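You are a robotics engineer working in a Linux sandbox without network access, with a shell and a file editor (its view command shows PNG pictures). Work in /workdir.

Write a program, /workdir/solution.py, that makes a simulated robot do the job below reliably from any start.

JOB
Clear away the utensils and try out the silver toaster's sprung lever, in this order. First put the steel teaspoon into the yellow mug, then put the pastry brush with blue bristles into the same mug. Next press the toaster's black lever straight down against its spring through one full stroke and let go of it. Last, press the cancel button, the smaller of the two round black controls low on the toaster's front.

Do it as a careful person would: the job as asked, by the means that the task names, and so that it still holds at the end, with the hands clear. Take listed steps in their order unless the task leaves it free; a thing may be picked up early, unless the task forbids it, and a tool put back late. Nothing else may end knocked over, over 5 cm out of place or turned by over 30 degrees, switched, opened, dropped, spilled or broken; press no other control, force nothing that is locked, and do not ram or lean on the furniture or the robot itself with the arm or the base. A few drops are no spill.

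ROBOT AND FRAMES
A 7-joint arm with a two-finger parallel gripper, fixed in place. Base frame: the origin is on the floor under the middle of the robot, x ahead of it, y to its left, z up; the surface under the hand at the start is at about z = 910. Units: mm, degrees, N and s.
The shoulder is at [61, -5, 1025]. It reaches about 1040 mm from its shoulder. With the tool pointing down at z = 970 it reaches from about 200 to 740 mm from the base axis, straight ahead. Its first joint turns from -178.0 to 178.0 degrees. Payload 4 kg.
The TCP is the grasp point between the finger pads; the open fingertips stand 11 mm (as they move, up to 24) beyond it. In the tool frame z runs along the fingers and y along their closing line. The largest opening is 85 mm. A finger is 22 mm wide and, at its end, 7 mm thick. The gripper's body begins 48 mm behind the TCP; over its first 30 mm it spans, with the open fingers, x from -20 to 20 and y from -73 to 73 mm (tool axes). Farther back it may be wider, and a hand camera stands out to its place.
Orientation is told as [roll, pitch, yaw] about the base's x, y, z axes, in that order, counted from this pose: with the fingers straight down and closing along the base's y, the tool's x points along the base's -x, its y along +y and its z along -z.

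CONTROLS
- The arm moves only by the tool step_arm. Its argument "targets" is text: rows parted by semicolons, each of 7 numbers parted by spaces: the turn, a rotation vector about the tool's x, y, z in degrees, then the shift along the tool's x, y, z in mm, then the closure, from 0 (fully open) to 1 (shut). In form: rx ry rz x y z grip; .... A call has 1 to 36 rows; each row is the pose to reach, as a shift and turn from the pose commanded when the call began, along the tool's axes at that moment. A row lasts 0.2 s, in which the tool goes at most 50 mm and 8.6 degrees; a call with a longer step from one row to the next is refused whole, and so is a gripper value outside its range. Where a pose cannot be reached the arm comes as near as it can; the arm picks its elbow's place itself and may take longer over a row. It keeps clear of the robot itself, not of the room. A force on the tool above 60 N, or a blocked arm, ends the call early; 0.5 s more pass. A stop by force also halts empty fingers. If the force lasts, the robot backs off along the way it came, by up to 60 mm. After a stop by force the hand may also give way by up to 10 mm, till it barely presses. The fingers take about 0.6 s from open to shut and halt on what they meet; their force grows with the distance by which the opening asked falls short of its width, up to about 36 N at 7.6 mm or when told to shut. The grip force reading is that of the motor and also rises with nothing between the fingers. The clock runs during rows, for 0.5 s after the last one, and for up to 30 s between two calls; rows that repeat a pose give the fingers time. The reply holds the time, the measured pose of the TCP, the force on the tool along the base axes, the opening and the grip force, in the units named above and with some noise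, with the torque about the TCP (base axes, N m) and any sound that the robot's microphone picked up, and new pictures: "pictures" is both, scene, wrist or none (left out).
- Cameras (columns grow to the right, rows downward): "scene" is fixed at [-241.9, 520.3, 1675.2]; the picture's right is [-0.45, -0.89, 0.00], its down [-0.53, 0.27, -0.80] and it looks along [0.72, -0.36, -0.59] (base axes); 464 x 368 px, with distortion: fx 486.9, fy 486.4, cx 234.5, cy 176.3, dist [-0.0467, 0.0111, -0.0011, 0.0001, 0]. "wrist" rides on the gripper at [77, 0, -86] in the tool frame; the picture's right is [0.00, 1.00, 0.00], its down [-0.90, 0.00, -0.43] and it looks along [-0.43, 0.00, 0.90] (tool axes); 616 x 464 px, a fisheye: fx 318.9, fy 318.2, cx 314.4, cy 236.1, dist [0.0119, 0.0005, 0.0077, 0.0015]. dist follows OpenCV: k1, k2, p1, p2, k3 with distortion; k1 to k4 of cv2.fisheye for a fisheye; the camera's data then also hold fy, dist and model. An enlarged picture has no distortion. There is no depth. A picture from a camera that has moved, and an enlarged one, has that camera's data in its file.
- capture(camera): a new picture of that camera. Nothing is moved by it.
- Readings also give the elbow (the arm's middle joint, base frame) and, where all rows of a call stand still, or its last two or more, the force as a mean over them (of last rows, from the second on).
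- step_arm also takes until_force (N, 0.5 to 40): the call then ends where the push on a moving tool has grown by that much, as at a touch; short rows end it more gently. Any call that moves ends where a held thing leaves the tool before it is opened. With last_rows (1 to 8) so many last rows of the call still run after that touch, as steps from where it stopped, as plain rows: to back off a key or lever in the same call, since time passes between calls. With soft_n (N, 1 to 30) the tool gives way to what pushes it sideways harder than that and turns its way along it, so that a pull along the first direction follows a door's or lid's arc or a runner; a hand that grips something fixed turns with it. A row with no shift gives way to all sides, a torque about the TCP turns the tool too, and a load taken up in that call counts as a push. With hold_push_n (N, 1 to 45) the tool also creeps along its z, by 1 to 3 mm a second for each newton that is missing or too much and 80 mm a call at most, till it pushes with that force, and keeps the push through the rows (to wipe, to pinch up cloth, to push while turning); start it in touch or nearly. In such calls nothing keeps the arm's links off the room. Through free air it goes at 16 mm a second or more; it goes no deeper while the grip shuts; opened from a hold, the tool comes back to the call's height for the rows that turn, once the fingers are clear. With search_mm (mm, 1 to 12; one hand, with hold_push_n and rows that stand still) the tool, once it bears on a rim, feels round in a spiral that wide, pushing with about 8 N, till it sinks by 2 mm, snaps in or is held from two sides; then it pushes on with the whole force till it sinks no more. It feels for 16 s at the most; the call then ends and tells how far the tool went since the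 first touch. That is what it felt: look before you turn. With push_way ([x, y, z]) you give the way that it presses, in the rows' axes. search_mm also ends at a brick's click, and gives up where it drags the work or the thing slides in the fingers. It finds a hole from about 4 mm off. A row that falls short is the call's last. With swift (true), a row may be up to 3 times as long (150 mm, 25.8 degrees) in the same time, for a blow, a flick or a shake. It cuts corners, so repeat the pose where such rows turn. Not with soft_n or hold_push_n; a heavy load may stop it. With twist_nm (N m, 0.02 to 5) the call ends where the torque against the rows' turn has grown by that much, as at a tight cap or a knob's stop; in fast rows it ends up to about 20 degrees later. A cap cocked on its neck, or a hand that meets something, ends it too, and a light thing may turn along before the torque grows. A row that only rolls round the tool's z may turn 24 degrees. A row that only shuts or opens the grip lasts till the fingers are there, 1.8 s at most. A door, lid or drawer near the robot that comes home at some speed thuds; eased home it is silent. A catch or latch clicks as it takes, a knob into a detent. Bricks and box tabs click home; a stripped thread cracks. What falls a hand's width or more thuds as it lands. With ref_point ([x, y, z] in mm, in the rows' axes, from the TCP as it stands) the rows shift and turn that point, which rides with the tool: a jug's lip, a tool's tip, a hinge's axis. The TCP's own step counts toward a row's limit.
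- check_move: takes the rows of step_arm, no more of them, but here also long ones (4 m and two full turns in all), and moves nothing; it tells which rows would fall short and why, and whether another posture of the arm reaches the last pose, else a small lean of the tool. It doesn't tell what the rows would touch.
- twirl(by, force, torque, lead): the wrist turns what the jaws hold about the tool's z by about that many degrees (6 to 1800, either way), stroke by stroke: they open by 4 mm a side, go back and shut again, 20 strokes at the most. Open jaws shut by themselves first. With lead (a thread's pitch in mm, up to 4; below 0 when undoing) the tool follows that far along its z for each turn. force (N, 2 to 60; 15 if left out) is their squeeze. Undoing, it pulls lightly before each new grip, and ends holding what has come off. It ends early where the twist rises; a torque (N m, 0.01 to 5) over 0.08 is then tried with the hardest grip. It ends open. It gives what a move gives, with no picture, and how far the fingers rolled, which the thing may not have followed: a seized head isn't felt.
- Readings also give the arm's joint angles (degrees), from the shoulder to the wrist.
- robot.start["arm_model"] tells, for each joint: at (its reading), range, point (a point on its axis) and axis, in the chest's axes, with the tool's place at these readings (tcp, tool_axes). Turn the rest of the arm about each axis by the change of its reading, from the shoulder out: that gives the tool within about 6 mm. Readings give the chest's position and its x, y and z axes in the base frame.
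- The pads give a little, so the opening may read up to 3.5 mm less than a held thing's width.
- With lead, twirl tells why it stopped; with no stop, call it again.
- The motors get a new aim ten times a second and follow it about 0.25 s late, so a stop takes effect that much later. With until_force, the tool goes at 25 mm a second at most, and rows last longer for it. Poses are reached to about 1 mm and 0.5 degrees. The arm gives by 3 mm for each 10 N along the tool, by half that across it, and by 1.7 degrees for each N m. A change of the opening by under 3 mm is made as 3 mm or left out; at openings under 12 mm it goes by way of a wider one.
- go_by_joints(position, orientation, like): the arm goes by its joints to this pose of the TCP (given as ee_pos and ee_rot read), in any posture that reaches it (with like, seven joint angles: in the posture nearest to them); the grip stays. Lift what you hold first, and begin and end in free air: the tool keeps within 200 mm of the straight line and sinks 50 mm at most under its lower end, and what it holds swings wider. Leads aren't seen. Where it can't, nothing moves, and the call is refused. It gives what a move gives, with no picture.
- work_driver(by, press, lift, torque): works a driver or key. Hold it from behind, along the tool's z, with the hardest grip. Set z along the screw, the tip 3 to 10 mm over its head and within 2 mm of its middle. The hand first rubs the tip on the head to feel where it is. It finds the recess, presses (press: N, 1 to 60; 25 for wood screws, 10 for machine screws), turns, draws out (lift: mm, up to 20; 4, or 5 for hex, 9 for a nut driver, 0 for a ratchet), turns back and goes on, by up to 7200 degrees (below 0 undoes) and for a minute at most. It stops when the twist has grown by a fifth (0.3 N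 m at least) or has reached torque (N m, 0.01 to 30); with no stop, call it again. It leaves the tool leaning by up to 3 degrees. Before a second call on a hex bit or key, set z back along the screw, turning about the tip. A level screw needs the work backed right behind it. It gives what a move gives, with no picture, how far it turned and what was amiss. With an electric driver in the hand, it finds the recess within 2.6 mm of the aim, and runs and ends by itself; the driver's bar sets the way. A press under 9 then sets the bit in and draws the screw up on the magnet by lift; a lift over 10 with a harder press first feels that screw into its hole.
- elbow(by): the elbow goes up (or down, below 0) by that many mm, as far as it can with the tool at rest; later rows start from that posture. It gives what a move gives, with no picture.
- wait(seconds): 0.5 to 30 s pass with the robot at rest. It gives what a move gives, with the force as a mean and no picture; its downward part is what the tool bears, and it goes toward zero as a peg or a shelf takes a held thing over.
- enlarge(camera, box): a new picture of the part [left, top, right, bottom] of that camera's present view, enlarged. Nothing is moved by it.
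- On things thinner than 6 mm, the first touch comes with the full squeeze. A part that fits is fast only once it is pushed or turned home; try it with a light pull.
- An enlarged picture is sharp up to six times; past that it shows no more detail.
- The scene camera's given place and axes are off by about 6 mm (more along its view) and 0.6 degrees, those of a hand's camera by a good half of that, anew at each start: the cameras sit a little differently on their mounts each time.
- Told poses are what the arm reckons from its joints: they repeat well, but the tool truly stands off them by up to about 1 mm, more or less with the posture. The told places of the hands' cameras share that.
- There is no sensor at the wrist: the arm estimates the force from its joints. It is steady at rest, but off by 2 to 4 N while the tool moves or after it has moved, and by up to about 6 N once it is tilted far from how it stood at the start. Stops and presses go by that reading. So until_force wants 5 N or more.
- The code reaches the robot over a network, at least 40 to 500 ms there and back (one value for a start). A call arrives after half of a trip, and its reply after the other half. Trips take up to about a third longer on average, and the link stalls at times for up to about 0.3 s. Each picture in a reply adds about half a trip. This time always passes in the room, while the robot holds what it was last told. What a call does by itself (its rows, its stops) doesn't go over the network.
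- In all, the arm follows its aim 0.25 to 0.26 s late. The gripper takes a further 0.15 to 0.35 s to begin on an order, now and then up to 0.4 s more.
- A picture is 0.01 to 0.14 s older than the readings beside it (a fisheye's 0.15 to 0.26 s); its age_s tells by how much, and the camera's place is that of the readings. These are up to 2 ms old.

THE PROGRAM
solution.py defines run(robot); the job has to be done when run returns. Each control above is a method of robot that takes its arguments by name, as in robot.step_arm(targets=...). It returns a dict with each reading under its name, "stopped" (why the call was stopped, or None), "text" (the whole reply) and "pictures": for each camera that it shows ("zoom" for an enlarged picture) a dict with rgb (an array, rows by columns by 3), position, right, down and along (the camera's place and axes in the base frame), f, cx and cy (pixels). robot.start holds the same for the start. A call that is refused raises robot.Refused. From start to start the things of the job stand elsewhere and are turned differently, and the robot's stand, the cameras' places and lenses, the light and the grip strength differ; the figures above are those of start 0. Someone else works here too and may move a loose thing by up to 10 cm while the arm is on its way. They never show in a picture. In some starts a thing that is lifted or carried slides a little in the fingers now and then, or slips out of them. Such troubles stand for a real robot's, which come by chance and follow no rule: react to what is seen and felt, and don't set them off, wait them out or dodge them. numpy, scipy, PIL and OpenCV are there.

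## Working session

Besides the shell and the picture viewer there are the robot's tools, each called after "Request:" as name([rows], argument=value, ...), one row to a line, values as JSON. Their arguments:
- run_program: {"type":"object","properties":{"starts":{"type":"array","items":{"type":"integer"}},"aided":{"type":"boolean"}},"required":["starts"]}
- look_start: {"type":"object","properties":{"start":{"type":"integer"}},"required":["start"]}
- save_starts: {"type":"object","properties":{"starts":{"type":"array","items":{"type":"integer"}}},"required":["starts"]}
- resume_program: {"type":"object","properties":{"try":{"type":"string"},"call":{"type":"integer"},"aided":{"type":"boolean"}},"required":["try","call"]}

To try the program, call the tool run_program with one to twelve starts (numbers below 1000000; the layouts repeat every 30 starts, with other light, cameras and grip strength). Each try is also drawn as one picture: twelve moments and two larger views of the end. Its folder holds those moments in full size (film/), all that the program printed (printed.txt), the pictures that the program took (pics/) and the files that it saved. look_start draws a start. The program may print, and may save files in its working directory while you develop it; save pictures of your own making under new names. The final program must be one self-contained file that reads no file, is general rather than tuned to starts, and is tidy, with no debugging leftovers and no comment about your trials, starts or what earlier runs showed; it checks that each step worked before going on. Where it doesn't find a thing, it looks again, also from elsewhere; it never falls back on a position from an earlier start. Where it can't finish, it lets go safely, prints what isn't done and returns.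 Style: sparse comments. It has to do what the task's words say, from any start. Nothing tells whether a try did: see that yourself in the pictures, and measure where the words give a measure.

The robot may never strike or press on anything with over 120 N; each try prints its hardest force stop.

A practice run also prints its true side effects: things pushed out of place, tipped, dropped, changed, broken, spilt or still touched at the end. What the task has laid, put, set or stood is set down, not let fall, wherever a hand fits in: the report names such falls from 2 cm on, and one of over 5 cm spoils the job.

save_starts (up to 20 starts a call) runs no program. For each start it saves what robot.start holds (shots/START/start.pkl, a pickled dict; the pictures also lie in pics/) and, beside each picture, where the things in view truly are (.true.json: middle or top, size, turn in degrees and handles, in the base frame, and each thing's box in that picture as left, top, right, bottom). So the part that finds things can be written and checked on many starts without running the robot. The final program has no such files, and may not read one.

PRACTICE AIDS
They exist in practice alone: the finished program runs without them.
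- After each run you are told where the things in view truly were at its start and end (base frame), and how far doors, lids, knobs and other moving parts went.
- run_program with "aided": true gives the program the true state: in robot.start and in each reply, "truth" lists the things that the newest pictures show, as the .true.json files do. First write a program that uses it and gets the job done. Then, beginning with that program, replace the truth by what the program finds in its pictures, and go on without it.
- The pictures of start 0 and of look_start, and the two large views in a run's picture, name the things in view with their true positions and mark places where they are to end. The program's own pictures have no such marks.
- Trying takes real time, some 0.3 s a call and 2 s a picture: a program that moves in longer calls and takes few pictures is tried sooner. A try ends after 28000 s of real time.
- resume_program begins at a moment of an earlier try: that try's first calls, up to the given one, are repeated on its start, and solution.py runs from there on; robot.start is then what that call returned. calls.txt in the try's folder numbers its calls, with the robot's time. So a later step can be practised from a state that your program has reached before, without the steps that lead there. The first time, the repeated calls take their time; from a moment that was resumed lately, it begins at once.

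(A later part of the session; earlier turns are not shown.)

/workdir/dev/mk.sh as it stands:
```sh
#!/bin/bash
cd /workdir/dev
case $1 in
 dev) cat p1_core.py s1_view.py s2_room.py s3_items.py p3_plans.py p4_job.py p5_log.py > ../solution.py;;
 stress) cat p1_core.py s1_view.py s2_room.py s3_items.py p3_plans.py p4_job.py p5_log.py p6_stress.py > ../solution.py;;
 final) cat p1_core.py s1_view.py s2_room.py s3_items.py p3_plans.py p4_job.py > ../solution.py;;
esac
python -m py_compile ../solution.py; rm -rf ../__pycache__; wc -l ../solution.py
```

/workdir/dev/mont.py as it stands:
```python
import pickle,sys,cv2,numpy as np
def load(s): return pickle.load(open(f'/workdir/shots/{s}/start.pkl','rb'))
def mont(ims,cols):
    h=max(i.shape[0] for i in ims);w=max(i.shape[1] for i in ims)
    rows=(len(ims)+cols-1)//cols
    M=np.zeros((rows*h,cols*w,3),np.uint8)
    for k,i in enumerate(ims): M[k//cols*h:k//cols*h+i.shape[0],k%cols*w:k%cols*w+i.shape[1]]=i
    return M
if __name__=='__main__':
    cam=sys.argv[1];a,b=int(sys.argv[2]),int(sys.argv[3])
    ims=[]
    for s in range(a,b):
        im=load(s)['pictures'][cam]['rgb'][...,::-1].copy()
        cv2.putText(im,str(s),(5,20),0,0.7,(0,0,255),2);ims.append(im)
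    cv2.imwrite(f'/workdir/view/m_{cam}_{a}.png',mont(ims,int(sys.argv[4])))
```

```bash
cd /workdir; cat dev/p5_log.py dev/p6_stress.py dev/sm.py dev/vw.py dev/ed.py; ls runs | tail -20
```

```text
# ---- development logging
import builtins, pickle, time, traceback, zlib
_LOG = open('log.txt', 'w', buffering=1)
def log(*a): builtins.print(*a, file=_LOG)
_views = []
def _fmt(x):
    if isinstance(x, Lie): return f"Lie({np.round(x.tip,1).tolist()} yaw {bearing(x.axis):.1f} z {x.axis[2]:.2f})"
    if isinstance(x, np.ndarray): return str(np.round(x, 1).tolist())
    if isinstance(x, (tuple, list)): return '(' + ', '.join(map(_fmt, x)) + ')'
    if isinstance(x, dict): return '{' + ', '.join(f'{k}:{_fmt(v)}' for k, v in x.items()) + '}'
    if isinstance(x, Plan): return f"Plan({x.cost:.1f} {_fmt(x.choice)})"
    if isinstance(x, Grip): return f"Grip(h{x.hold:.0f} t{x.tilt} o{x.offset}{' F' if x.flipped else ''})"
    if isinstance(x, Utensil): return x.name
    if isinstance(x, float): return f'{x:.2f}'
    return str(x)
def _state(arm):
    r = arm.reading
    return f"t={r['t']} {np.round(arm.position,1).tolist()} {arm.pose[3:].round().astype(int).tolist()} F={arm.force.round().astype(int).tolist()} w={r['grip_width']} q={arm.joints.round().astype(int).tolist()} {r.get('sound') or ''} {(r['stopped'] or '')[:50]}"
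def _wrap(owner, name, state=None):
    f = getattr(owner, name) if not isinstance(owner, dict) else owner[name]
    def g(*a, **k):
        t0 = time.process_time()
        args = ' '.join(_fmt(x) for x in a if isinstance(x, (Utensil, int, float)))
        if state == 'enter': log(f'> {name} {args}')
        try: r = f(*a, **k)
        except Exception as e:
            log(f'  {name} raised {type(e).__name__} {str(e)[:80]}'); raise
        if state != 'enter': log(f"  {name} {args} -> {_fmt(r)} {state(a[0]) if state else ''} [{time.process_time()-t0:.1f}s]")
        return r
    if isinstance(owner, dict): owner[name] = g
    else: setattr(owner, name, g)
for _n in ('survey', 'search', 'pick_up', 'set_down', 'put_in_mug', 'recover', 'stands_in_mug', 'press_lever', 'press_cancel', 'withdraw', 'unwind', 'find_mug_again', 'rake', 'drag_clear'):
    if hasattr(Job, _n): _wrap(Job, _n, 'enter')
for _n in ('feel', 'open_to', 'untwist'): _wrap(Arm, _n, _state)
_wrap(Planner, 'reach', lambda p: _state(p.arm)); _wrap(Planner, 'edge_out', 'enter')
_fit = fit; _qs = []
def fit(*a, **k):
    r = _fit(*a, **k); _qs.append(r[1]); return r
def _quality(_):
    s = f'q={max(_qs):.2f}' if _qs else ''
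    _qs.clear(); return s
for _n in ('find_mount_error', 'find_toaster', 'refine_toaster', 'find_edges', 'find_kettle', 'find_mug', 'find_lying', 'find_held', 'find_anyhow'):
    if _n in globals(): _wrap(globals(), _n, _quality)
_fl, _fs = fit_lie, fit_standing
def fit_lie(m, *a, **k):
    r = _fl(m, *a, **k)
    if m.func.__name__ == 'agreement': log(f"   hyp {'L' if r[1].leaning else 'F'} {r[0]:.2f} {_fmt(r[1])}")
    return r
def fit_standing(*a):
    r = _fs(*a); log(f"   hyp {'S' if a[-1] else 'U'} {r[0]:.2f} {_fmt(r[1])}"); return r
_can = Arm.can_follow
def _can_follow(self, w):
    r = _can(self, w)
    if not r:
        try: log('  check_move refused', ' '.join(str(self.robot.check_move(targets=self.rows(self.steps(w, 120, 30)[:36]))).split())[:420])
        except Exception as e: log('  check_move refused', e)
    return r
Arm.can_follow = _can_follow
_send = Arm.send
def _logged_send(self, poses, **k):
    r = _send(self, poses, **k)
    if not r and not self.reading['stopped']: log('  short', _fmt(poses[-1]), _state(self), 'elbow', self.reading.get('elbow'), ' '.join(self.reading['text'].split('elbow:')[-1].split())[60:330])
    return r
Arm.send = _logged_send
_look = Job.look
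def _logged_look(self):
    v = _look(self); r = dict(self.arm.reading); r.pop('text', None)
    pic = dict(r['pictures']['wrist']); pic['png'] = cv2.imencode('.png', pic.pop('rgb'))[1]; r['pictures'] = {'wrist': pic}
    stack = [f.name for f in traceback.extract_stack()[:-1] if f.name not in ('g', 'attempt', 'keep_trying', '<lambda>', 'look_and_notice')]
    w = self.world
    _views.append(dict(reading=r, tag=stack[-2:], held=None if not self.held else (self.held.item.name, self.held.lie.tip, self.held.lie.axis),
                       mug=w.mug, toaster=w.toaster, lever=w.lever_down, world=copy(w.__dict__) | dict(lying={k.name: (l.tip, l.axis) for k, l in w.lying.items()}, in_mug={k.name: (l.tip, l.axis) for k, l in w.in_mug.items()}), mount=self.mount_error))
    s = ''
    for t in r.get('truth', []):
        if self.held and t['name'] == self.held.item.name:
            A = measured_axes(r); c = (np.array(t['centre']) - self.arm.position) @ A; h = (np.array(t['handles'][0]) - self.arm.position) @ A
            s += f" held c={c.round().tolist()} h={h.round().tolist()} tilt={t['tilt']} z={t['foot_top_z']}"
        elif t['name'] in (SPOON.name, BRUSH.name, 'mug') and stack[-1] != 'look_round': s += f" {t['name'][:3]}={t['centre']},{t['yaw']},{t['tilt']}"
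        elif t['name'] == 'toaster lever' and abs(t['now']) > 1: s += f" lever={t['now']}"
    log(f"  look {len(_views)-1} {stack[-1]} t={r['t']} w={r['grip_width']}{s}")
    return v
Job.look = _logged_look
_run = run
def run(robot):
    try: _run(robot)
    except Exception: log(traceback.format_exc()); raise
    finally: pickle.dump(_views, open('views.pkl', 'wb'))


# ---- stress test: drops of my own making round the mug and the toaster
def _true_lie(job, item):
    for v in _views[::-1][:3]:
        t = next((t for t in v['reading']['truth'] if t['name'] == item.name), None)
        if t:
            c, h = np.array(t['centre'], float), np.array(t['handles'][0], float)
            ax = unit(c - h); flat = level(t['yaw']); flat = flat * np.sign(flat @ ax + 1e-9)
            if abs(ax[2]) < 0.8: ax = flat * np.sqrt(1 - ax[2] ** 2) + ax[2] * UP
            return Lie(c + ax * item.length / 2, ax, 0.0, True)

def _take(job, item):
    for _ in range(14):
        try:
            if job.held is not None:
                if job.held.suits_mug: return True
                job.set_down()
            elif item in job.world.in_mug: return False
            elif item in job.world.lying:
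                try: job.pick_up(item)
                except Blocked: job.drag_clear(item)
            else:
                log('> drop', item.name)
                job.search(item)
        except Interrupted: job.recover()
        except Failure as e: log('> giveup', e); return False

def _drop(job, item, rng):
    w, held = job.world, job.held
    kind = rng.choice(KINDS[item.name])
    if kind == 'mug':
        P = mug_poses(w, held, *job.go(mug_plans(w, held)).choice); s = rng.uniform(0.3, 1.7)
        pose = P[int(s)] + (s % 1) * (P[int(s) + 1] - P[int(s)]); job.arm.move(shifted(pose, np.r_[rng.normal(0, 12, 2), 0]), mm=15, degrees=5)
    else:
        plans = []
        for _ in range(12):
            if kind == 'top': p = np.r_[rng.uniform(-130, 60), rng.uniform(-95, 95), rng.uniform(235, 260)]; hd = rng.uniform(-70, 70)
            elif kind == 'rim': p = w.to_toaster(w.mug_foot()) + np.r_[rng.normal(0, 18, 2), 125 + 45 * len(w.in_mug)]; hd = rng.uniform(-90, 90)
            elif kind == 'edge': p = w.to_toaster(w.mug_foot() + rng.uniform(45, 75) * level(rng.uniform(0, 360))) + np.r_[0, 0, 135 + 45 * len(w.in_mug)]; hd = rng.uniform(-120, 120)
            elif kind == 'tedge': p = np.r_[rng.uniform(-120, 20), rng.choice([-1, 1]) * rng.uniform(95, 135), 235]; hd = rng.uniform(-90, 90)
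            else: p = np.r_[rng.uniform(-40, 20), rng.choice([-1, 1]) * rng.uniform(100, 118), 235]; hd = rng.normal(0, 5)
            pose = pose_with(held.lie.back(item.length / 2), w.from_toaster(p), w.toaster[2] + hd, held.grip.tilt + rng.normal(0, 5))
            plans.append(Plan([pose, pose], rng.uniform(0, 3) + tightness(w.clearance(pose, job.planner.spheres(held)), 25)))
        job.go(plans)
    log('> let', kind); job.let_go(); job.arm.open_to(50); job.arm.rise_to(job.arm.pose[2] + 30)

KINDS = {SPOON.name: ['rim', 'rim', 'edge', 'edge', 'wall', 'tedge'], BRUSH.name: ['rim', 'edge', 'edge', 'top', 'wall', 'tedge']}
def _run(robot):
    job = Job(robot); job.survey(); rng = np.random.default_rng(int(time.time() * 1000) % 100000)
    for item in (SPOON, BRUSH):
        for k in range(5):
            job.failed_grips, job.decoys = [], []
            if not _take(job, item): break
            try: _drop(job, item, rng)
            except Interrupted: job.recover()
            except Failure as e: log('> nodrop', e)
        else:
            try: job.stow(item)
            except Failure as e: log('> giveup', e)
        if job.held: job.let_go()
import sys,re,glob
for d in sorted(sum([glob.glob(f'/workdir/runs/{a}*') for a in sys.argv[1:]],[])):
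    out=[]; cpu=0; hyp={}; tr=''
    try: L=open(d+'/log.txt').read().splitlines()
    except OSError: continue
    for n,l in enumerate(L):
        q=re.search(r'q=(\d?\.\d+|-\S+) \[',l); q=q.group(1).replace('0.','.') if q else ''
        none='-> None' in l; m=re.search(r'\[([\d.]+)s\]$',l); cpu=max(cpu,float(m.group(1)) if m else 0); s=l.strip()
        if l.startswith('> '): out.append(' '+{'survey':'S','pick_up':'PICK','put_in_mug':'MUG','set_down':'SET','recover':'REC','press_lever':'LEV','press_cancel':'CAN','withdraw':'W','search':'SRCH','drop':''}.get(l.split()[1],l.split()[1].upper())+(':b' if 'pastry' in l and 'pick' in l else '')+(':'+l.split(None,2)[2] if l.split()[1] in('let','giveup') else ''))
        elif ' raised ' in l:
            x='!'+l.split(' raised ')[1].replace('Interrupted ','').split(';')[0][-24:].replace(' ','_')
            if out[-1]!=x: out.append(x)
        elif 'Grip(' in l: out.append(re.search(r'Grip\((.*?)\)',l).group(1).replace(' b0','').replace(' o0','').replace(' ',''))
        elif 'open_to 0 ' in l: out.append(re.search(r'w=\S+',l).group(0))
        elif 'reach  -> None' in l: out.append('noreach')
        elif 'Traceback' in l or 'Error' in l: out.append(l)
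        elif s.startswith('look '): tr=s.split()[1]
        elif s.startswith('hyp'): k,v=s.split()[1:3]; hyp[k]=max(hyp.get(k,-1),float(v))
        elif s.startswith('find_anyhow'):
            if out[-1].startswith('l'): out.pop()
            out.append(f'[{tr}:'+''.join(k+f'{v*100:.0f}' for k,v in hyp.items())+']'); hyp={}
        elif s.startswith('find_mug '):
            if 'put_in_mug' in L[n-2] and 'find_held' in L[n-1]: out.append('m'+re.findall(r'-?\d?\.\d+(?=\))',l)[-1][1:])
        else:
            for k,v in (('find_lying','l'),('find_held','h'),('refine_toaster','t')):
                if s.startswith(k+' '): out.append(v+('X' if none else '')+q)
    pr=open(d+'/printed.txt').read().strip()[:300] if glob.glob(d+'/printed.txt') else ''
    print(d.split('/')[-1],f'cpu{cpu:.0f}',' '.join(out),pr)
import sys,cv2,glob,pickle,numpy as np
sys.path.insert(0,'/workdir/dev')
from mont import mont
_c={}
def views(run):
    if run not in _c:
        vs=pickle.load(open(f'/workdir/runs/{run}/views.pkl','rb'))
        for v in vs:
            p=v['reading']['pictures']['wrist']; p['rgb']=cv2.imdecode(p.pop('png'),1)
        _c.clear(); _c[run]=vs
    return _c[run]
def save(ims,cols,sc=1.0,f='a'):
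    cv2.imwrite(f'/workdir/view/{f}.png',mont([cv2.resize(i,None,fx=sc,fy=sc,interpolation=cv2.INTER_AREA if sc<1 else cv2.INTER_CUBIC) for i in ims],cols))
if __name__=='__main__':
    ims=[]
    for a in sys.argv[3:]:
        run,idx=a.split(':')
        for i in idx.split(','):
            im=views(run)[int(i)]['reading']['pictures']['wrist']['rgb'][...,::-1].copy()
            cv2.putText(im,f'{run}:{i}',(30,20),0,.6,(0,0,255),1); ims.append(im)
    save(ims,int(sys.argv[1]),float(sys.argv[2]))
def sub(f,a,b):
    s=open(f).read(); assert s.count(a)==1,(f,a,s.count(a)); open(f,'w').write(s.replace(a,b))
def between(f,a,b,new):
    s=open(f).read(); i=s.index(a); j=s.index(b,i) if b else len(s); open(f,'w').write(s[:i]+new+s[j:])
020_start52
021_start30
021_start32
021_start33
021_start34
021_start35
021_start37
021_start38
021_start39
021_start53
021_start57
022_start40
022_start41
022_start42
022_start43
023_start45
023_start46
023_start47
023_start48
023_start49
```

```bash
cd /workdir; dev/mk.sh dev
```

```text
2008 ../solution.py
```

Request:
run_program(starts=[50,51,54,55,56,58,59,60], aided=true)

```text
start 50: the program ran to its end; ended at 248 s after 107 calls; force stops 0; side effects: none; picture: runs/024_start50/film.png
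truly, at the start (base frame, mm): teaspoon middle [311.0, 157.0, 917.0], turned 88.0 degrees; mug middle [436.0, -224.0, 957.0], turned 179.0 degrees; pastry brush middle [620.0, 250.0, 1105.0], turned 0.0 degrees; toaster lever middle [621.0, 250.0, 1036.0], slid to -0.0 (shut 0.0, open 76.0); toaster browning dial middle [512.0, 220.0, 948.0], turned to 100.0 degrees (shut 0.0, open 250.0); toaster middle [652.0, 250.0, 1005.0], turned -90.0 degrees
truly, at the end (base frame, mm): teaspoon middle [450.0, -247.0, 981.0], turned 77.0 degrees; mug middle [436.0, -224.0, 957.0], turned 179.0 degrees; pastry brush middle [456.0, -253.0, 1009.0], turned 90.0 degrees; toaster lever middle [621.0, 250.0, 1036.0], slid to -0.0 (shut 0.0, open 76.0); toaster cancel button middle [515.0, 280.0, 948.0], slid to -0.0 (shut 0.0, open 2.0); toaster browning dial middle [512.0, 220.0, 948.0], turned to 100.0 degrees (shut 0.0, open 250.0); toaster middle [652.0, 250.0, 1005.0], turned -90.0 degrees
truly, parts that move: toaster lever slides from 0 (shut) to 76 (open) mm: -0 at the start, -0 to 75.6 on the way, -0 at the end; toaster browning dial turns from 0 (shut) to 250 (open) degrees: 100 at the start, 100 to 100 on the way, 100 at the end; kettle lid turns from 0 (shut) to 82 (open) degrees: -0 at the start, -0 to -0 on the way, -0 at the end; kettle switch turns from 0 (shut) to 14 (open) degrees: 0 at the start, 0 to 0 on the way, 0 at the end; toaster cancel button slides from 0 (shut) to 2 (open) mm: -0 at the start, -0 to 1.6 on the way, -0 at the end

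start 51: the program ran to its end; ended at 281 s after 129 calls; force stops 0; side effects: none; picture: runs/024_start51/film.png
truly, at the start (base frame, mm): teaspoon middle [559.0, 60.0, 917.0], turned -39.0 degrees; mug middle [392.0, -92.0, 957.0], turned -141.0 degrees; pastry brush middle [615.0, -261.0, 1105.0], turned -45.0 degrees; toaster lever middle [616.0, -262.0, 1036.0], slid to -0.0 (shut 0.0, open 76.0); toaster browning dial middle [517.0, -206.0, 948.0], turned to 100.0 degrees (shut 0.0, open 250.0); toaster middle [638.0, -284.0, 1005.0], turned -135.0 degrees
truly, at the end (base frame, mm): mug middle [392.0, -92.0, 957.0], turned -141.0 degrees; pastry brush middle [425.0, -62.0, 1010.0], turned -135.0 degrees; toaster lever middle [616.0, -262.0, 1036.0], slid to -0.0 (shut 0.0, open 76.0); toaster browning dial middle [517.0, -206.0, 948.0], turned to 100.0 degrees (shut 0.0, open 250.0); toaster middle [638.0, -284.0, 1005.0], turned -135.0 degrees; toaster plug middle [678.0, -578.0, 1080.0], turned -135.0 degrees; toaster cord middle [689.0, -511.0, 943.0]
truly, parts that move: toaster lever slides from 0 (shut) to 76 (open) mm: -0 at the start, -0 to 75.6 on the way, -0 at the end; toaster browning dial turns from 0 (shut) to 250 (open) degrees: 100 at the start, 100 to 100 on the way, 100 at the end; kettle lid turns from 0 (shut) to 82 (open) degrees: -0 at the start, -0 to -0 on the way, -0 at the end; kettle switch turns from 0 (shut) to 14 (open) degrees: 0 at the start, 0 to 0 on the way, 0 at the end; toaster cancel button slides from 0 (shut) to 2 (open) mm: -0 at the start, -0 to 2 on the way, -0 at the end

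start 54: the program ran to its end; ended at 269 s after 111 calls; force stops 0; side effects: none; picture: runs/024_start54/film.png
truly, at the start (base frame, mm): teaspoon middle [564.0, 476.0, 917.0], turned 125.0 degrees; mug middle [386.0, 57.0, 957.0], turned -109.0 degrees; pastry brush middle [620.0, 200.0, 1105.0], turned 0.0 degrees; toaster lever middle [621.0, 200.0, 1036.0], slid to -0.0 (shut 0.0, open 76.0); toaster browning dial middle [512.0, 170.0, 948.0], turned to 100.0 degrees (shut 0.0, open 250.0); toaster middle [652.0, 200.0, 1005.0], turned -90.0 degrees
truly, at the end (base frame, mm): mug middle [386.0, 57.0, 957.0], turned -109.0 degrees; pastry brush middle [402.0, 99.0, 1009.0], turned -111.0 degrees; toaster lever middle [621.0, 200.0, 1036.0], slid to -0.0 (shut 0.0, open 76.0); toaster middle [652.0, 200.0, 1005.0], turned -90.0 degrees; toaster browning dial middle [512.0, 170.0, 948.0], turned to 100.0 degrees (shut 0.0, open 250.0); toaster plug middle [888.0, 20.0, 1080.0], turned -90.0 degrees; toaster cord middle [849.0, 76.0, 943.0]
truly, parts that move: toaster lever slides from 0 (shut) to 76 (open) mm: -0 at the start, -0 to 75.7 on the way, -0 at the end; toaster browning dial turns from 0 (shut) to 250 (open) degrees: 100 at the start, 100 to 100 on the way, 100 at the end; kettle lid turns from 0 (shut) to 82 (open) degrees: -0 at the start, -0 to -0 on the way, -0 at the end; kettle switch turns from 0 (shut) to 14 (open) degrees: 0 at the start, 0 to 0 on the way, 0 at the end; toaster cancel button slides from 0 (shut) to 2 (open) mm: -0 at the start, -0 to 2 on the way, -0 at the end

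start 55: the program ran to its end; ended at 364 s after 146 calls; force stops 0; side effects: none; picture: runs/024_start55/film.png
truly, at the start (base frame, mm): teaspoon middle [361.0, 194.0, 917.0], turned -143.0 degrees; mug middle [370.0, -26.0, 957.0], turned 162.0 degrees; pastry brush middle [570.0, 200.0, 1105.0], turned 0.0 degrees; toaster lever middle [571.0, 200.0, 1036.0], slid to -0.0 (shut 0.0, open 76.0)
truly, at the end (base frame, mm): teaspoon middle [405.0, -9.0, 982.0], turned -112.0 degrees; mug middle [375.0, -19.0, 957.0], turned 152.0 degrees; pastry brush middle [411.0, -7.0, 1009.0], turned -136.0 degrees; toaster lever middle [571.0, 200.0, 1036.0], slid to -0.0 (shut 0.0, open 76.0); toaster cancel button middle [465.0, 230.0, 948.0], slid to -0.0 (shut 0.0, open 2.0); toaster browning dial middle [462.0, 170.0, 948.0], turned to 100.0 degrees (shut 0.0, open 250.0); toaster middle [602.0, 200.0, 1005.0], turned -90.0 degrees
truly, parts that move: toaster lever slides from 0 (shut) to 76 (open) mm: -0 at the start, -0 to 75.6 on the way, -0 at the end; toaster browning dial turns from 0 (shut) to 250 (open) degrees: 100 at the start, 100 to 100 on the way, 100 at the end; toaster cancel button slides from 0 (shut) to 2 (open) mm: -0 at the start, -0 to 1.9 on the way, -0 at the end; kettle lid turns from 0 (shut) to 82 (open) degrees: -0 at the start, -0 to -0 on the way, -0 at the end; kettle switch turns from 0 (shut) to 14 (open) degrees: 0 at the start, 0 to 0 on the way, 0 at the end

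start 56: the program ran to its end; ended at 316 s after 136 calls; force stops 0; side effects: none; picture: runs/024_start56/film.png
truly, at the start (base frame, mm): teaspoon middle [328.0, 492.0, 917.0], turned 171.0 degrees; mug middle [362.0, -71.0, 957.0], turned -123.0 degrees; pastry brush middle [570.0, 250.0, 1105.0], turned 0.0 degrees; toaster lever middle [571.0, 250.0, 1036.0], slid to -0.0 (shut 0.0, open 76.0); toaster cancel button middle [465.0, 280.0, 948.0], slid to -0.0 (shut 0.0, open 2.0); toaster browning dial middle [462.0, 220.0, 948.0], turned to 100.0 degrees (shut 0.0, open 250.0)
truly, at the end (base frame, mm): teaspoon middle [381.0, -77.0, 981.0], turned 110.0 degrees; mug middle [362.0, -71.0, 957.0], turned -123.0 degrees; pastry brush middle [384.0, -80.0, 1010.0], turned 121.0 degrees; toaster lever middle [571.0, 250.0, 1036.0], slid to -0.0 (shut 0.0, open 76.0); toaster cancel button middle [465.0, 280.0, 948.0], slid to -0.0 (shut 0.0, open 2.0); toaster browning dial middle [462.0, 220.0, 948.0], turned to 100.0 degrees (shut 0.0, open 250.0); toaster middle [602.0, 250.0, 1005.0], turned -90.0 degrees
truly, parts that move: toaster lever slides from 0 (shut) to 76 (open) mm: -0 at the start, -0 to 75.6 on the way, -0 at the end; toaster cancel button slides from 0 (shut) to 2 (open) mm: -0 at the start, -0 to 2 on the way, -0 at the end; toaster browning dial turns from 0 (shut) to 250 (open) degrees: 100 at the start, 100 to 100 on the way, 100 at the end; kettle lid turns from 0 (shut) to 82 (open) degrees: -0 at the start, -0 to -0 on the way, -0 at the end; kettle switch turns from 0 (shut) to 14 (open) degrees: 0 at the start, 0 to 0 on the way, 0 at the end

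start 58: the program ran to its end; ended at 248 s after 113 calls; force stops 0; side effects: none; picture: runs/024_start58/film.png
truly, at the start (base frame, mm): teaspoon middle [569.0, 357.0, 917.0], turned -1.0 degrees; mug middle [315.0, -284.0, 957.0], turned 75.0 degrees; pastry brush middle [570.0, 200.0, 1105.0], turned 0.0 degrees; toaster lever middle [571.0, 200.0, 1036.0], slid to -0.0 (shut 0.0, open 76.0); toaster cancel button middle [465.0, 230.0, 948.0], slid to -0.0 (shut 0.0, open 2.0); kettle lid middle [608.0, -286.0, 1125.0], turned to -0.0 degrees (shut 0.0, open 82.0); kettle middle [612.0, -313.0, 1024.0], turned -80.0 degrees; kettle switch middle [521.0, -354.0, 948.0], turned to 0.0 degrees (shut 0.0, open 14.0); toaster browning dial middle [462.0, 170.0, 948.0], turned to 100.0 degrees (shut 0.0, open 250.0); kettle base middle [607.0, -282.0, 921.0], turned -80.0 degrees
truly, at the end (base frame, mm): mug middle [315.0, -284.0, 957.0], turned 75.0 degrees; toaster lever middle [571.0, 200.0, 1036.0], slid to -0.0 (shut 0.0, open 76.0); toaster cancel button middle [465.0, 230.0, 948.0], slid to -0.0 (shut 0.0, open 2.0); toaster browning dial middle [462.0, 170.0, 948.0], turned to 100.0 degrees (shut 0.0, open 250.0); toaster middle [602.0, 200.0, 1005.0], turned -90.0 degrees
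truly, parts that move: toaster lever slides from 0 (shut) to 76 (open) mm: -0 at the start, -0 to 75.7 on the way, -0 at the end; toaster cancel button slides from 0 (shut) to 2 (open) mm: -0 at the start, -0 to 2 on the way, -0 at the end; kettle lid turns from 0 (shut) to 82 (open) degrees: -0 at the start, -0 to -0 on the way, -0 at the end; kettle switch turns from 0 (shut) to 14 (open) degrees: 0 at the start, 0 to 0 on the way, 0 at the end; toaster browning dial turns from 0 (shut) to 250 (open) degrees: 100 at the start, 100 to 100 on the way, 100 at the end

start 59: the program ran to its end; ended at 301 s after 134 calls; force stops 0; side effects: none; picture: runs/024_start59/film.png
truly, at the start (base frame, mm): teaspoon middle [435.0, 486.0, 917.0], turned 92.0 degrees; mug middle [296.0, 7.0, 957.0], turned 44.0 degrees; pastry brush middle [570.0, 250.0, 1105.0], turned 0.0 degrees; toaster lever middle [571.0, 250.0, 1036.0], slid to -0.0 (shut 0.0, open 76.0); toaster cancel button middle [465.0, 280.0, 948.0], slid to -0.0 (shut 0.0, open 2.0); toaster browning dial middle [462.0, 220.0, 948.0], turned to 100.0 degrees (shut 0.0, open 250.0); toaster middle [602.0, 250.0, 1005.0], turned -90.0 degrees; kettle lid middle [608.0, -236.0, 1125.0], turned to -0.0 degrees (shut 0.0, open 82.0)
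truly, at the end (base frame, mm): mug middle [296.0, 7.0, 957.0], turned 44.0 degrees; pastry brush middle [297.0, 18.0, 1009.0], turned -120.0 degrees; toaster lever middle [571.0, 250.0, 1036.0], slid to -0.0 (shut 0.0, open 76.0); toaster cancel button middle [465.0, 280.0, 948.0], slid to -0.0 (shut 0.0, open 2.0); toaster browning dial middle [462.0, 220.0, 948.0], turned to 100.0 degrees (shut 0.0, open 250.0); toaster middle [602.0, 250.0, 1005.0], turned -90.0 degrees
truly, parts that move: toaster lever slides from 0 (shut) to 76 (open) mm: -0 at the start, -0 to 75.6 on the way, -0 at the end; toaster cancel button slides from 0 (shut) to 2 (open) mm: -0 at the start, -0 to 1.9 on the way, -0 at the end; toaster browning dial turns from 0 (shut) to 250 (open) degrees: 100 at the start, 100 to 100 on the way, 100 at the end; kettle lid turns from 0 (shut) to 82 (open) degrees: -0 at the start, -0 to -0 on the way, -0 at the end; kettle switch turns from 0 (shut) to 14 (open) degrees: 0 at the start, 0 to 0 on the way, 0 at the end

start 60: the program ran to its end; ended at 323 s after 145 calls; force stops 0; side effects: none; picture: runs/024_start60/film.png
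truly, at the start (base frame, mm): teaspoon middle [446.0, 427.0, 917.0], turned 135.0 degrees; mug middle [339.0, -28.0, 957.0], turned -1.0 degrees; pastry brush middle [570.0, 250.0, 1105.0], turned 0.0 degrees; toaster lever middle [571.0, 250.0, 1036.0], slid to -0.0 (shut 0.0, open 76.0); toaster cancel button middle [465.0, 280.0, 948.0], slid to -0.0 (shut 0.0, open 2.0); toaster browning dial middle [462.0, 220.0, 948.0], turned to 100.0 degrees (shut 0.0, open 250.0); kettle lid middle [608.0, -236.0, 1125.0], turned to -0.0 degrees (shut 0.0, open 82.0); toaster middle [602.0, 250.0, 1005.0], turned -90.0 degrees
truly, at the end (base frame, mm): mug middle [339.0, -27.0, 957.0], turned -1.0 degrees; pastry brush middle [335.0, -51.0, 1009.0], turned 115.0 degrees; toaster lever middle [571.0, 250.0, 1036.0], slid to -0.0 (shut 0.0, open 76.0); toaster cancel button middle [465.0, 280.0, 948.0], slid to -0.0 (shut 0.0, open 2.0); toaster browning dial middle [462.0, 220.0, 948.0], turned to 100.0 degrees (shut 0.0, open 250.0); toaster middle [602.0, 250.0, 1005.0], turned -90.0 degrees
truly, parts that move: toaster lever slides from 0 (shut) to 76 (open) mm: -0 at the start, -0 to 75.7 on the way, -0 at the end; toaster cancel button slides from 0 (shut) to 2 (open) mm: -0 at the start, -0 to 1.9 on the way, -0 at the end; toaster browning dial turns from 0 (shut) to 250 (open) degrees: 100 at the start, 100 to 100 on the way, 100 at the end; kettle lid turns from 0 (shut) to 82 (open) degrees: -0 at the start, -0 to -0 on the way, -0 at the end; kettle switch turns from 0 (shut) to 14 (open) degrees: 0 at the start, 0 to 0 on the way, 0 at the end
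```

```bash
cd /workdir; python dev/sm.py 024
```

```text
024_start50 cpu6  S l.56 l.59  PICK h106t25 l.67 l.73 w=8.3 h.62  MUG h.64 m.84 h.67  SRCH [15:F21S47U47L28]  PICK:b h132t25 l.69 l.59 w=16.3 h.60  MUG h.55 m.72 h.44  SRCH [23:S42U15L19]  LEV w=0.0 t2.70 t4.88 t2.89  CAN t2.75  W 
024_start51 cpu6  S l.66 l.65  PICK h106t25 l.73 l.74 w=8.5 h.59  MUG !held_thing_left_the_tool  REC  SRCH [12:F58]  PICK h106t25 l.70 l.64 w=8.5 h.57  MUG h.66 m.83 h.71  SRCH [20:S38U23L19]  PICK:b h132t25 l.66 l.54 w=16.4 h.57  MUG h.63 m.79 h.62  SRCH [28:S33U17L9]  LEV w=0.0 t2.58 t4.88 t2.56  CAN t2.61  W 
024_start54 cpu6  S l.57 l.58  PICK h106t25o13 l.65 l.65 w=8.3 h.45  MUG h.61 m.85 h.66  SRCH [15:S39U30L11]  PICK:b h132t25 l.69 l.60 w=16.6 h.62  MUG h.64 m.79 h.65  SRCH [23:S38U16L11]  LEV w=0.0 t2.68 t5.04 t2.77  CAN t3.18  W 
024_start55 cpu6  S l.62 l.45  PICK h106t17o7F l.60 l.71 w=8.1 h.17  SET !held_thing_left_the_tool  REC  SRCH [12:F64S3U3L5]  PICK h106t17o-7 l.61 l.61 w=2.9 h.54  MUG h.74 m.83 h.47  SRCH [20:F18S44U38L10]  PICK:b h132t25 l.63 l.54 w=16.4 h.60  MUG h.62 m.77 h.62  MUG h.62 m.76 h.61  SRCH [31:S37U17L9]  LEV w=0.0 t2.78 t5.16 t2.88  CAN t2.75  W 
024_start56 cpu6  S l.58 l.54  PICK  UNWIND h106t25 l.64 l.68 w=8.4 h.53  MUG h.52 m.78 h.59  SRCH [15:S60U39L42]  PICK:b h132t25 l.68 l.57 w=16.8 h.61  MUG !held_thing_left_the_tool  REC  SRCH [20:F57]  PICK:b h132t25 l.70 l.61 w=16.8 h.58  MUG h.58 m.73 h.54  SRCH [28:S40U14L29]  LEV w=0.0 t2.73 t4.93 t2.86  CAN t2.66  W 
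024_start58 cpu6  S l.52 l.57  PICK h106t25o13 l.69 l.73 w=8.5 h.49  MUG h.58 m.81 h.55  SRCH [15:F34S41U32L25]  PICK:b h132t25 l.71  PICK:b h132t25 l.75 l.63 w=16.7 h.59  MUG h.56 m.68 h.51  SRCH [24:S43U16L13]  LEV w=0.0 t2.62 t4.89 t2.76  CAN t2.65  W 
024_start59 cpu6  S l.68 l.52  PICK h106t25 l.60 l.63 w=8.4 !held_thing_left_the_tool  REC  SRCH [11:F64]  PICK h106t25 l.60 l.66 w=8.4 h.58  MUG h.58 m.79 h.59  SRCH  UNWIND [19:S38U35L37]  PICK:b h132t25 l.64 l.55 w=16.8 h.59  MUG h.62 m.78 h.61  SRCH [27:S40U18L10]  LEV w=0.0 t2.74 t5.04 t2.98  CAN t2.71  W 
024_start60 cpu6  S l.59 l.58  PICK h106t9o-13 l.65 lX.33  SRCH [11:F62]  PICK h106t-12 l.54 l.58 w=8.0 h.60  SET  PICK h106t25 l.55  PICK h106t25 l.58 l.58 w=8.4 h.58  MUG h.55 m.79 h.71  SRCH [23:F8S51U41L33]  PICK:b h132t25 l.70 l.59 w=16.3 h.61  MUG h.59 m.78 h.56  SRCH [31:S40U14L12]  LEV w=0.0 t2.74 t5.12 t2.93  CAN t2.75  W 
```

```bash
cd /workdir; grep -n "put_in_mug" runs/024_start55/log.txt; awk '/put_in_mug/{c++} c>=1' runs/024_start55/log.txt | grep -v hyp | cut -c1-230 | sed -n 1,62p
```

```text
74:> put_in_mug 
76:  look 16 put_in_mug t=153.2 w=2.9 held c=[32.0, 3.0, 26.0] h=[12.0, -0.0, 22.0] tilt=90 z=[1032.0, 1087.0] mug=[370.0, -26.0, 957.0],162.0,0 pas=[570.0, 200.0, 1105.0],0.0,0
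79:  look 17 put_in_mug t=158.9 w=2.9 held c=[32.0, 3.0, 25.0] h=[13.0, -0.0, 20.0] tilt=99 z=[1030.0, 1172.0] mug=[370.0, -26.0, 957.0],162.0,0 pas=[570.0, 200.0, 1105.0],0.0,0
84:  look 18 put_in_mug t=171.2 w=2.9 held c=[33.0, 3.0, 22.0] h=[15.0, 0.0, 18.0] tilt=99 z=[913.0, 1056.0] mug=[370.0, -26.0, 957.0],162.0,0 pas=[570.0, 200.0, 1105.0],0.0,0
118:> put_in_mug 
120:  look 24 put_in_mug t=229.8 w=16.4 tea=[411.0, -20.0, 982.0],-147.0,93 mug=[375.0, -19.0, 957.0],152.0,0 held c=[20.0, -0.0, 35.0] h=[-15.0, 0.0, 19.0] tilt=25 z=[1084.0, 1182.0]
123:  look 25 put_in_mug t=235.0 w=16.4 tea=[411.0, -20.0, 982.0],-147.0,93 mug=[375.0, -19.0, 957.0],152.0,0 held c=[21.0, -1.0, 35.0] h=[-15.0, 0.0, 18.0] tilt=82 z=[1079.0, 1284.0]
127:  look 26 put_in_mug t=245.4 w=16.4 tea=[411.0, -20.0, 982.0],-148.0,93 mug=[375.0, -19.0, 957.0],152.0,0 held c=[20.0, -0.0, 34.0] h=[-15.0, 0.0, 19.0] tilt=78 z=[957.0, 1161.0]
129:> put_in_mug 
131:  look 27 put_in_mug t=256.0 w=16.4 tea=[411.0, -20.0, 982.0],-148.0,93 mug=[375.0, -19.0, 957.0],152.0,0 held c=[20.0, 0.0, 34.0] h=[-15.0, 0.0, 19.0] tilt=24 z=[1089.0, 1184.0]
134:  look 28 put_in_mug t=261.2 w=16.4 tea=[411.0, -20.0, 982.0],-148.0,93 mug=[375.0, -19.0, 957.0],152.0,0 held c=[20.0, -0.0, 34.0] h=[-16.0, 0.0, 19.0] tilt=82 z=[1079.0, 1284.0]
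139:  look 29 put_in_mug t=275.8 w=16.4 tea=[406.0, -8.0, 984.0],-120.0,81 mug=[375.0, -19.0, 957.0],152.0,0 held c=[20.0, 0.0, 33.0] h=[-16.0, -0.0, 19.0] tilt=74 z=[917.0, 1119.0]
> put_in_mug 
  reach  -> Plan(1.1 (240, 0, 1)) t=151.9 [452.9, -36.0, 1084.0] [-480, 0, 0] F=[-1, 0, -1] w=2.9 q=[20, 12, 33, 87, -6, 82, -108]   [0.7s]
  look 16 put_in_mug t=153.2 w=2.9 held c=[32.0, 3.0, 26.0] h=[12.0, -0.0, 22.0] tilt=90 z=[1032.0, 1087.0] mug=[370.0, -26.0, 957.0],162.0,0 pas=[570.0, 200.0, 1105.0],0.0,0
  find_held  -> Lie([98.5, 17.5, 38.2] yaw 10.1 z 0.17) q=0.74 [0.1s]
  find_mug  -> ([387.5, -30.7], 160.00, 0.83) q=0.83 [0.1s]
  look 17 put_in_mug t=158.9 w=2.9 held c=[32.0, 3.0, 25.0] h=[13.0, -0.0, 20.0] tilt=99 z=[1030.0, 1172.0] mug=[370.0, -26.0, 957.0],162.0,0 pas=[570.0, 200.0, 1105.0],0.0,0
  find_held  -> Lie([98.9, 16.6, 35.0] yaw 9.8 z 0.14) q=0.47 [0.2s]
  feel 6 5.00 -> False t=163.5 [401.9, -39.6, 1094.5] [-480, -66, 0] F=[-1, 2, -2] w=2.9 q=[-19, 18, 45, 117, -59, 103, -35]   [0.0s]
  feel 6 4.00 -> False t=167.6 [404.2, -34.8, 1031.1] [-480, -60, 0] F=[-1, 2, -2] w=2.9 q=[-17, 23, 46, 121, -59, 95, -28]   [0.0s]
  feel 5 1.50 -> True t=169.8 [404.4, -34.7, 1024.9] [-480, -60, 0] F=[-2, 2, 1] w=2.9 q=[-17, 23, 46, 122, -60, 95, -28]  stopped in row 6: the force on the tool changed by [0.0s]
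  look 18 put_in_mug t=171.2 w=2.9 held c=[33.0, 3.0, 22.0] h=[15.0, 0.0, 18.0] tilt=99 z=[913.0, 1056.0] mug=[370.0, -26.0, 957.0],162.0,0 pas=[570.0, 200.0, 1105.0],0.0,0
  find_mug  -> ([387.2, -32.0], 50.00, 0.49) q=0.49 [0.1s]
  open_to 24.40 -> None t=173.7 [404.2, -34.7, 1025.0] [-480, -60, 0] F=[-2, 2, 1] w=24.8 q=[-17, 23, 46, 122, -60, 95, -28]   [0.0s]
> search teaspoon
  reach  -> Plan(0.8 None) t=183.9 [358.9, -11.5, 1151.9] [-395, 10, 0] F=[-1, -2, -1] w=24.8 q=[12, -8, 7, 95, 7, 85, -40]   [0.5s]
  look 19 views_around t=185.2 w=24.8 tea=[411.0, -20.0, 982.0],-147.0,93 mug=[375.0, -19.0, 957.0],152.0,0 pas=[570.0, 200.0, 1105.0],0.0,0
  find_mug  -> ([391.3, -26.9], 155.00, 0.93) q=0.93 [0.1s]
  reach  -> Plan(0.3 None) t=189.7 [303.5, 75.4, 1134.2] [-346, 25, 0] F=[0, 0, 0] w=24.8 q=[28, -27, 3, 114, 7, 68, -12]   [0.5s]
  look 20 views_around t=191.1 w=24.8 tea=[411.0, -20.0, 982.0],-147.0,93 mug=[375.0, -19.0, 957.0],152.0,0 pas=[570.0, 200.0, 1105.0],0.0,0
  find_mug  -> ([390.6, -25.5], 155.00, 0.69) q=0.69 [0.1s]
  find_lying teaspoon -> Lie([784.0, 144.6, 915.0] yaw 74.5 z -0.00) q=0.30 [1.7s]
  find_anyhow teaspoon -> (0.54, Lie([382.9, -36.6, 916.0] yaw -145.6 z -0.90)) q=0.44 [4.3s]
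> pick_up pastry brush
  open_to 41.40 -> None t=197.9 [303.3, 75.2, 1134.1] [-346, 25, 0] F=[0, 0, 0] w=42.0 q=[28, -27, 3, 114, 7, 68, -12]   [0.0s]
  reach  -> Plan(0.0 Grip(h132 t25 o0)) t=202.2 [536.6, 202.5, 1216.5] [-360, 25, 0] F=[-1, -1, -1] w=42.0 q=[28, 13, -3, 66, 13, 80, -31]   [0.5s]
  open_to 41.40 -> None t=202.2 [536.6, 202.5, 1216.5] [-360, 25, 0] F=[-1, -1, -1] w=42.0 q=[28, 13, -3, 66, 13, 80, -31]   [0.0s]
  look 21 confirm t=203.6 w=42.0 tea=[411.0, -20.0, 982.0],-147.0,93 mug=[375.0, -19.0, 957.0],152.0,0 pas=[570.0, 200.0, 1105.0],0.0,0
  find_mug  -> ([392.6, -20.3], -95.00, 0.36) q=0.36 [0.1s]
  find_lying pastry brush -> Lie([670.6, 200.2, 1105.5] yaw -0.1 z 0.00) q=0.63 [0.6s]
  look 22 confirm t=207.7 w=42.0 tea=[411.0, -20.0, 982.0],-147.0,93 mug=[375.0, -19.0, 957.0],152.0,0 pas=[570.0, 200.0, 1105.0],0.0,0
  find_mug  -> ([392.1, -20.7], -100.00, 0.35) q=0.35 [0.1s]
  find_lying pastry brush -> Lie([674.4, 199.3, 1105.5] yaw -0.6 z 0.00) q=0.54 [0.6s]
  feel 6 3.00 -> False t=211.6 [538.7, 200.2, 1131.4] [-361, 25, 0] F=[-2, 0, 2] w=42.0 q=[28, 12, -3, 82, 15, 65, -35]   [0.0s]
  feel 5 1.00 -> False t=213.3 [537.3, 199.9, 1128.0] [-361, 25, 0] F=[-1, 0, 2] w=42.0 q=[27, 12, -3, 83, 14, 64, -35]   [0.0s]
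  open_to 0 -> None t=215.5 [537.3, 200.0, 1127.9] [-361, 25, 0] F=[-1, 1, 0] w=16.4 q=[27, 12, -3, 83, 14, 64, -35]   [0.0s]
  look 23 pick_up t=218.7 w=16.4 tea=[411.0, -20.0, 982.0],-147.0,93 mug=[375.0, -19.0, 957.0],152.0,0 held c=[20.0, -0.0, 34.0] h=[-15.0, 0.0, 19.0] tilt=0 z=[1145.0, 1157.0]
  find_held  -> Lie([113.9, -1.6, 73.2] yaw -0.6 z 0.40) q=0.60 [0.1s]
> put_in_mug 
  reach  -> Plan(0.2 (230, 0, 1)) t=228.4 [449.4, -71.8, 1167.8] [-490, 0, 0] F=[-1, 0, -1] w=16.4 q=[8, 12, 25, 72, -5, 98, -114]   [0.9s]
  look 24 put_in_mug t=229.8 w=16.4 tea=[411.0, -20.0, 982.0],-147.0,93 mug=[375.0, -19.0, 957.0],152.0,0 held c=[20.0, -0.0, 35.0] h=[-15.0, 0.0, 19.0] tilt=25 z=[1084.0, 1182.0]
  find_held  -> Lie([114.1, -1.3, 75.7] yaw -1.0 z 0.41) q=0.62 [0.1s]
  find_mug  -> ([391.1, -27.8], 150.00, 0.77) q=0.77 [0.1s]
  look 25 put_in_mug t=235.0 w=16.4 tea=[411.0, -20.0, 982.0],-147.0,93 mug=[375.0, -19.0, 957.0],152.0,0 held c=[21.0, -1.0, 35.0] h=[-15.0, 0.0, 18.0] tilt=82 z=[1079.0, 1284.0]
  find_held  -> Lie([114.2, -0.8, 75.6] yaw -0.7 z 0.41) q=0.62 [0.1s]
  feel 6 5.00 -> False t=241.1 [382.9, -35.2, 1127.1] [-490, -57, 0] F=[-2, 1, -2] w=16.4 q=[-11, 0, 46, 119, -53, 88, -58]   [0.0s]
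  feel 6 4.00 -> True t=244.0 [386.8, -30.6, 1095.4] [-490, -54, 0] F=[0, 1, 0] w=16.4 q=[-10, 0, 45, 122, -52, 82, -56]  stopped in row 10: the force on the tool changed b [0.0s]
  look 26 put_in_mug t=245.4 w=16.4 tea=[411.0, -20.0, 982.0],-148.0,93 mug=[375.0, -19.0, 957.0],152.0,0 held c=[20.0, -0.0, 34.0] h=[-15.0, 0.0, 19.0] tilt=78 z=[957.0, 1161.0]
  find_mug  -> ([391.3, -26.8], 145.00, 0.36) q=0.36 [0.1s]
> put_in_mug 
  reach  -> Plan(1.2 (230, 0, 1)) t=254.7 [449.5, -74.7, 1170.8] [-490, 0, 0] F=[0, -2, -1] w=16.4 q=[6, 12, 23, 71, -4, 98, -115]   [0.8s]
  look 27 put_in_mug t=256.0 w=16.4 tea=[411.0, -20.0, 982.0],-148.0,93 mug=[375.0, -19.0, 957.0],152.0,0 held c=[20.0, 0.0, 34.0] h=[-15.0, 0.0, 19.0] tilt=24 z=[1089.0, 1184.0]
  find_held  -> Lie([114.2, -1.2, 75.7] yaw -1.0 z 0.40) q=0.62 [0.1s]
  find_mug  -> ([391.0, -27.8], 150.00, 0.76) q=0.76 [0.1s]
  look 28 put_in_mug t=261.2 w=16.4 tea=[411.0, -20.0, 982.0],-148.0,93 mug=[375.0, -19.0, 957.0],152.0,0 held c=[20.0, -0.0, 34.0] h=[-16.0, 0.0, 19.0] tilt=82 z=[1079.0, 1284.0]
  find_held  -> Lie([114.8, -1.3, 75.4] yaw -0.9 z 0.40) q=0.61 [0.1s]
  feel 6 5.00 -> False t=267.3 [382.3, -36.2, 1127.4] [-490, -58, 0] F=[-3, 2, -1] w=16.4 q=[-14, 0, 43, 119, -54, 87, -57]   [0.0s]
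  feel 6 4.00 -> False t=271.5 [389.1, -28.8, 1064.6] [-490, -52, 0] F=[-2, 1, -1] w=16.4 q=[-12, 3, 41, 124, -53, 78, -52]   [0.0s]
  feel 5 1.50 -> True t=274.4 [389.4, -28.5, 1054.4] [-490, -52, 0] F=[-3, 1, -1] w=16.4 q=[-13, 4, 41, 126, -54, 77, -50]  stopped in row 10: the force on the tool changed b [0.0s]
  look 29 put_in_mug t=275.8 w=16.4 tea=[406.0, -8.0, 984.0],-120.0,81 mug=[375.0, -19.0, 957.0],152.0,0 held c=[20.0, 0.0, 33.0] h=[-16.0, -0.0, 19.0] tilt=74 z=[917.0, 1119.0]
  find_mug  -> ([390.1, -27.7], 150.00, 0.48) q=0.48 [0.1s]
  open_to 33.40 -> None t=278.4 [388.9, -27.6, 1054.2] [-490, -52, 0] F=[-2, 1, -2] w=33.5 q=[-13, 4, 41, 126, -54, 77, -50]   [0.0s]
> search pastry brush
```

```bash
cd /workdir; python dev/vw.py 3 0.8 024_start55:18,25,26,27,29,30
```

```text
(no output)
```

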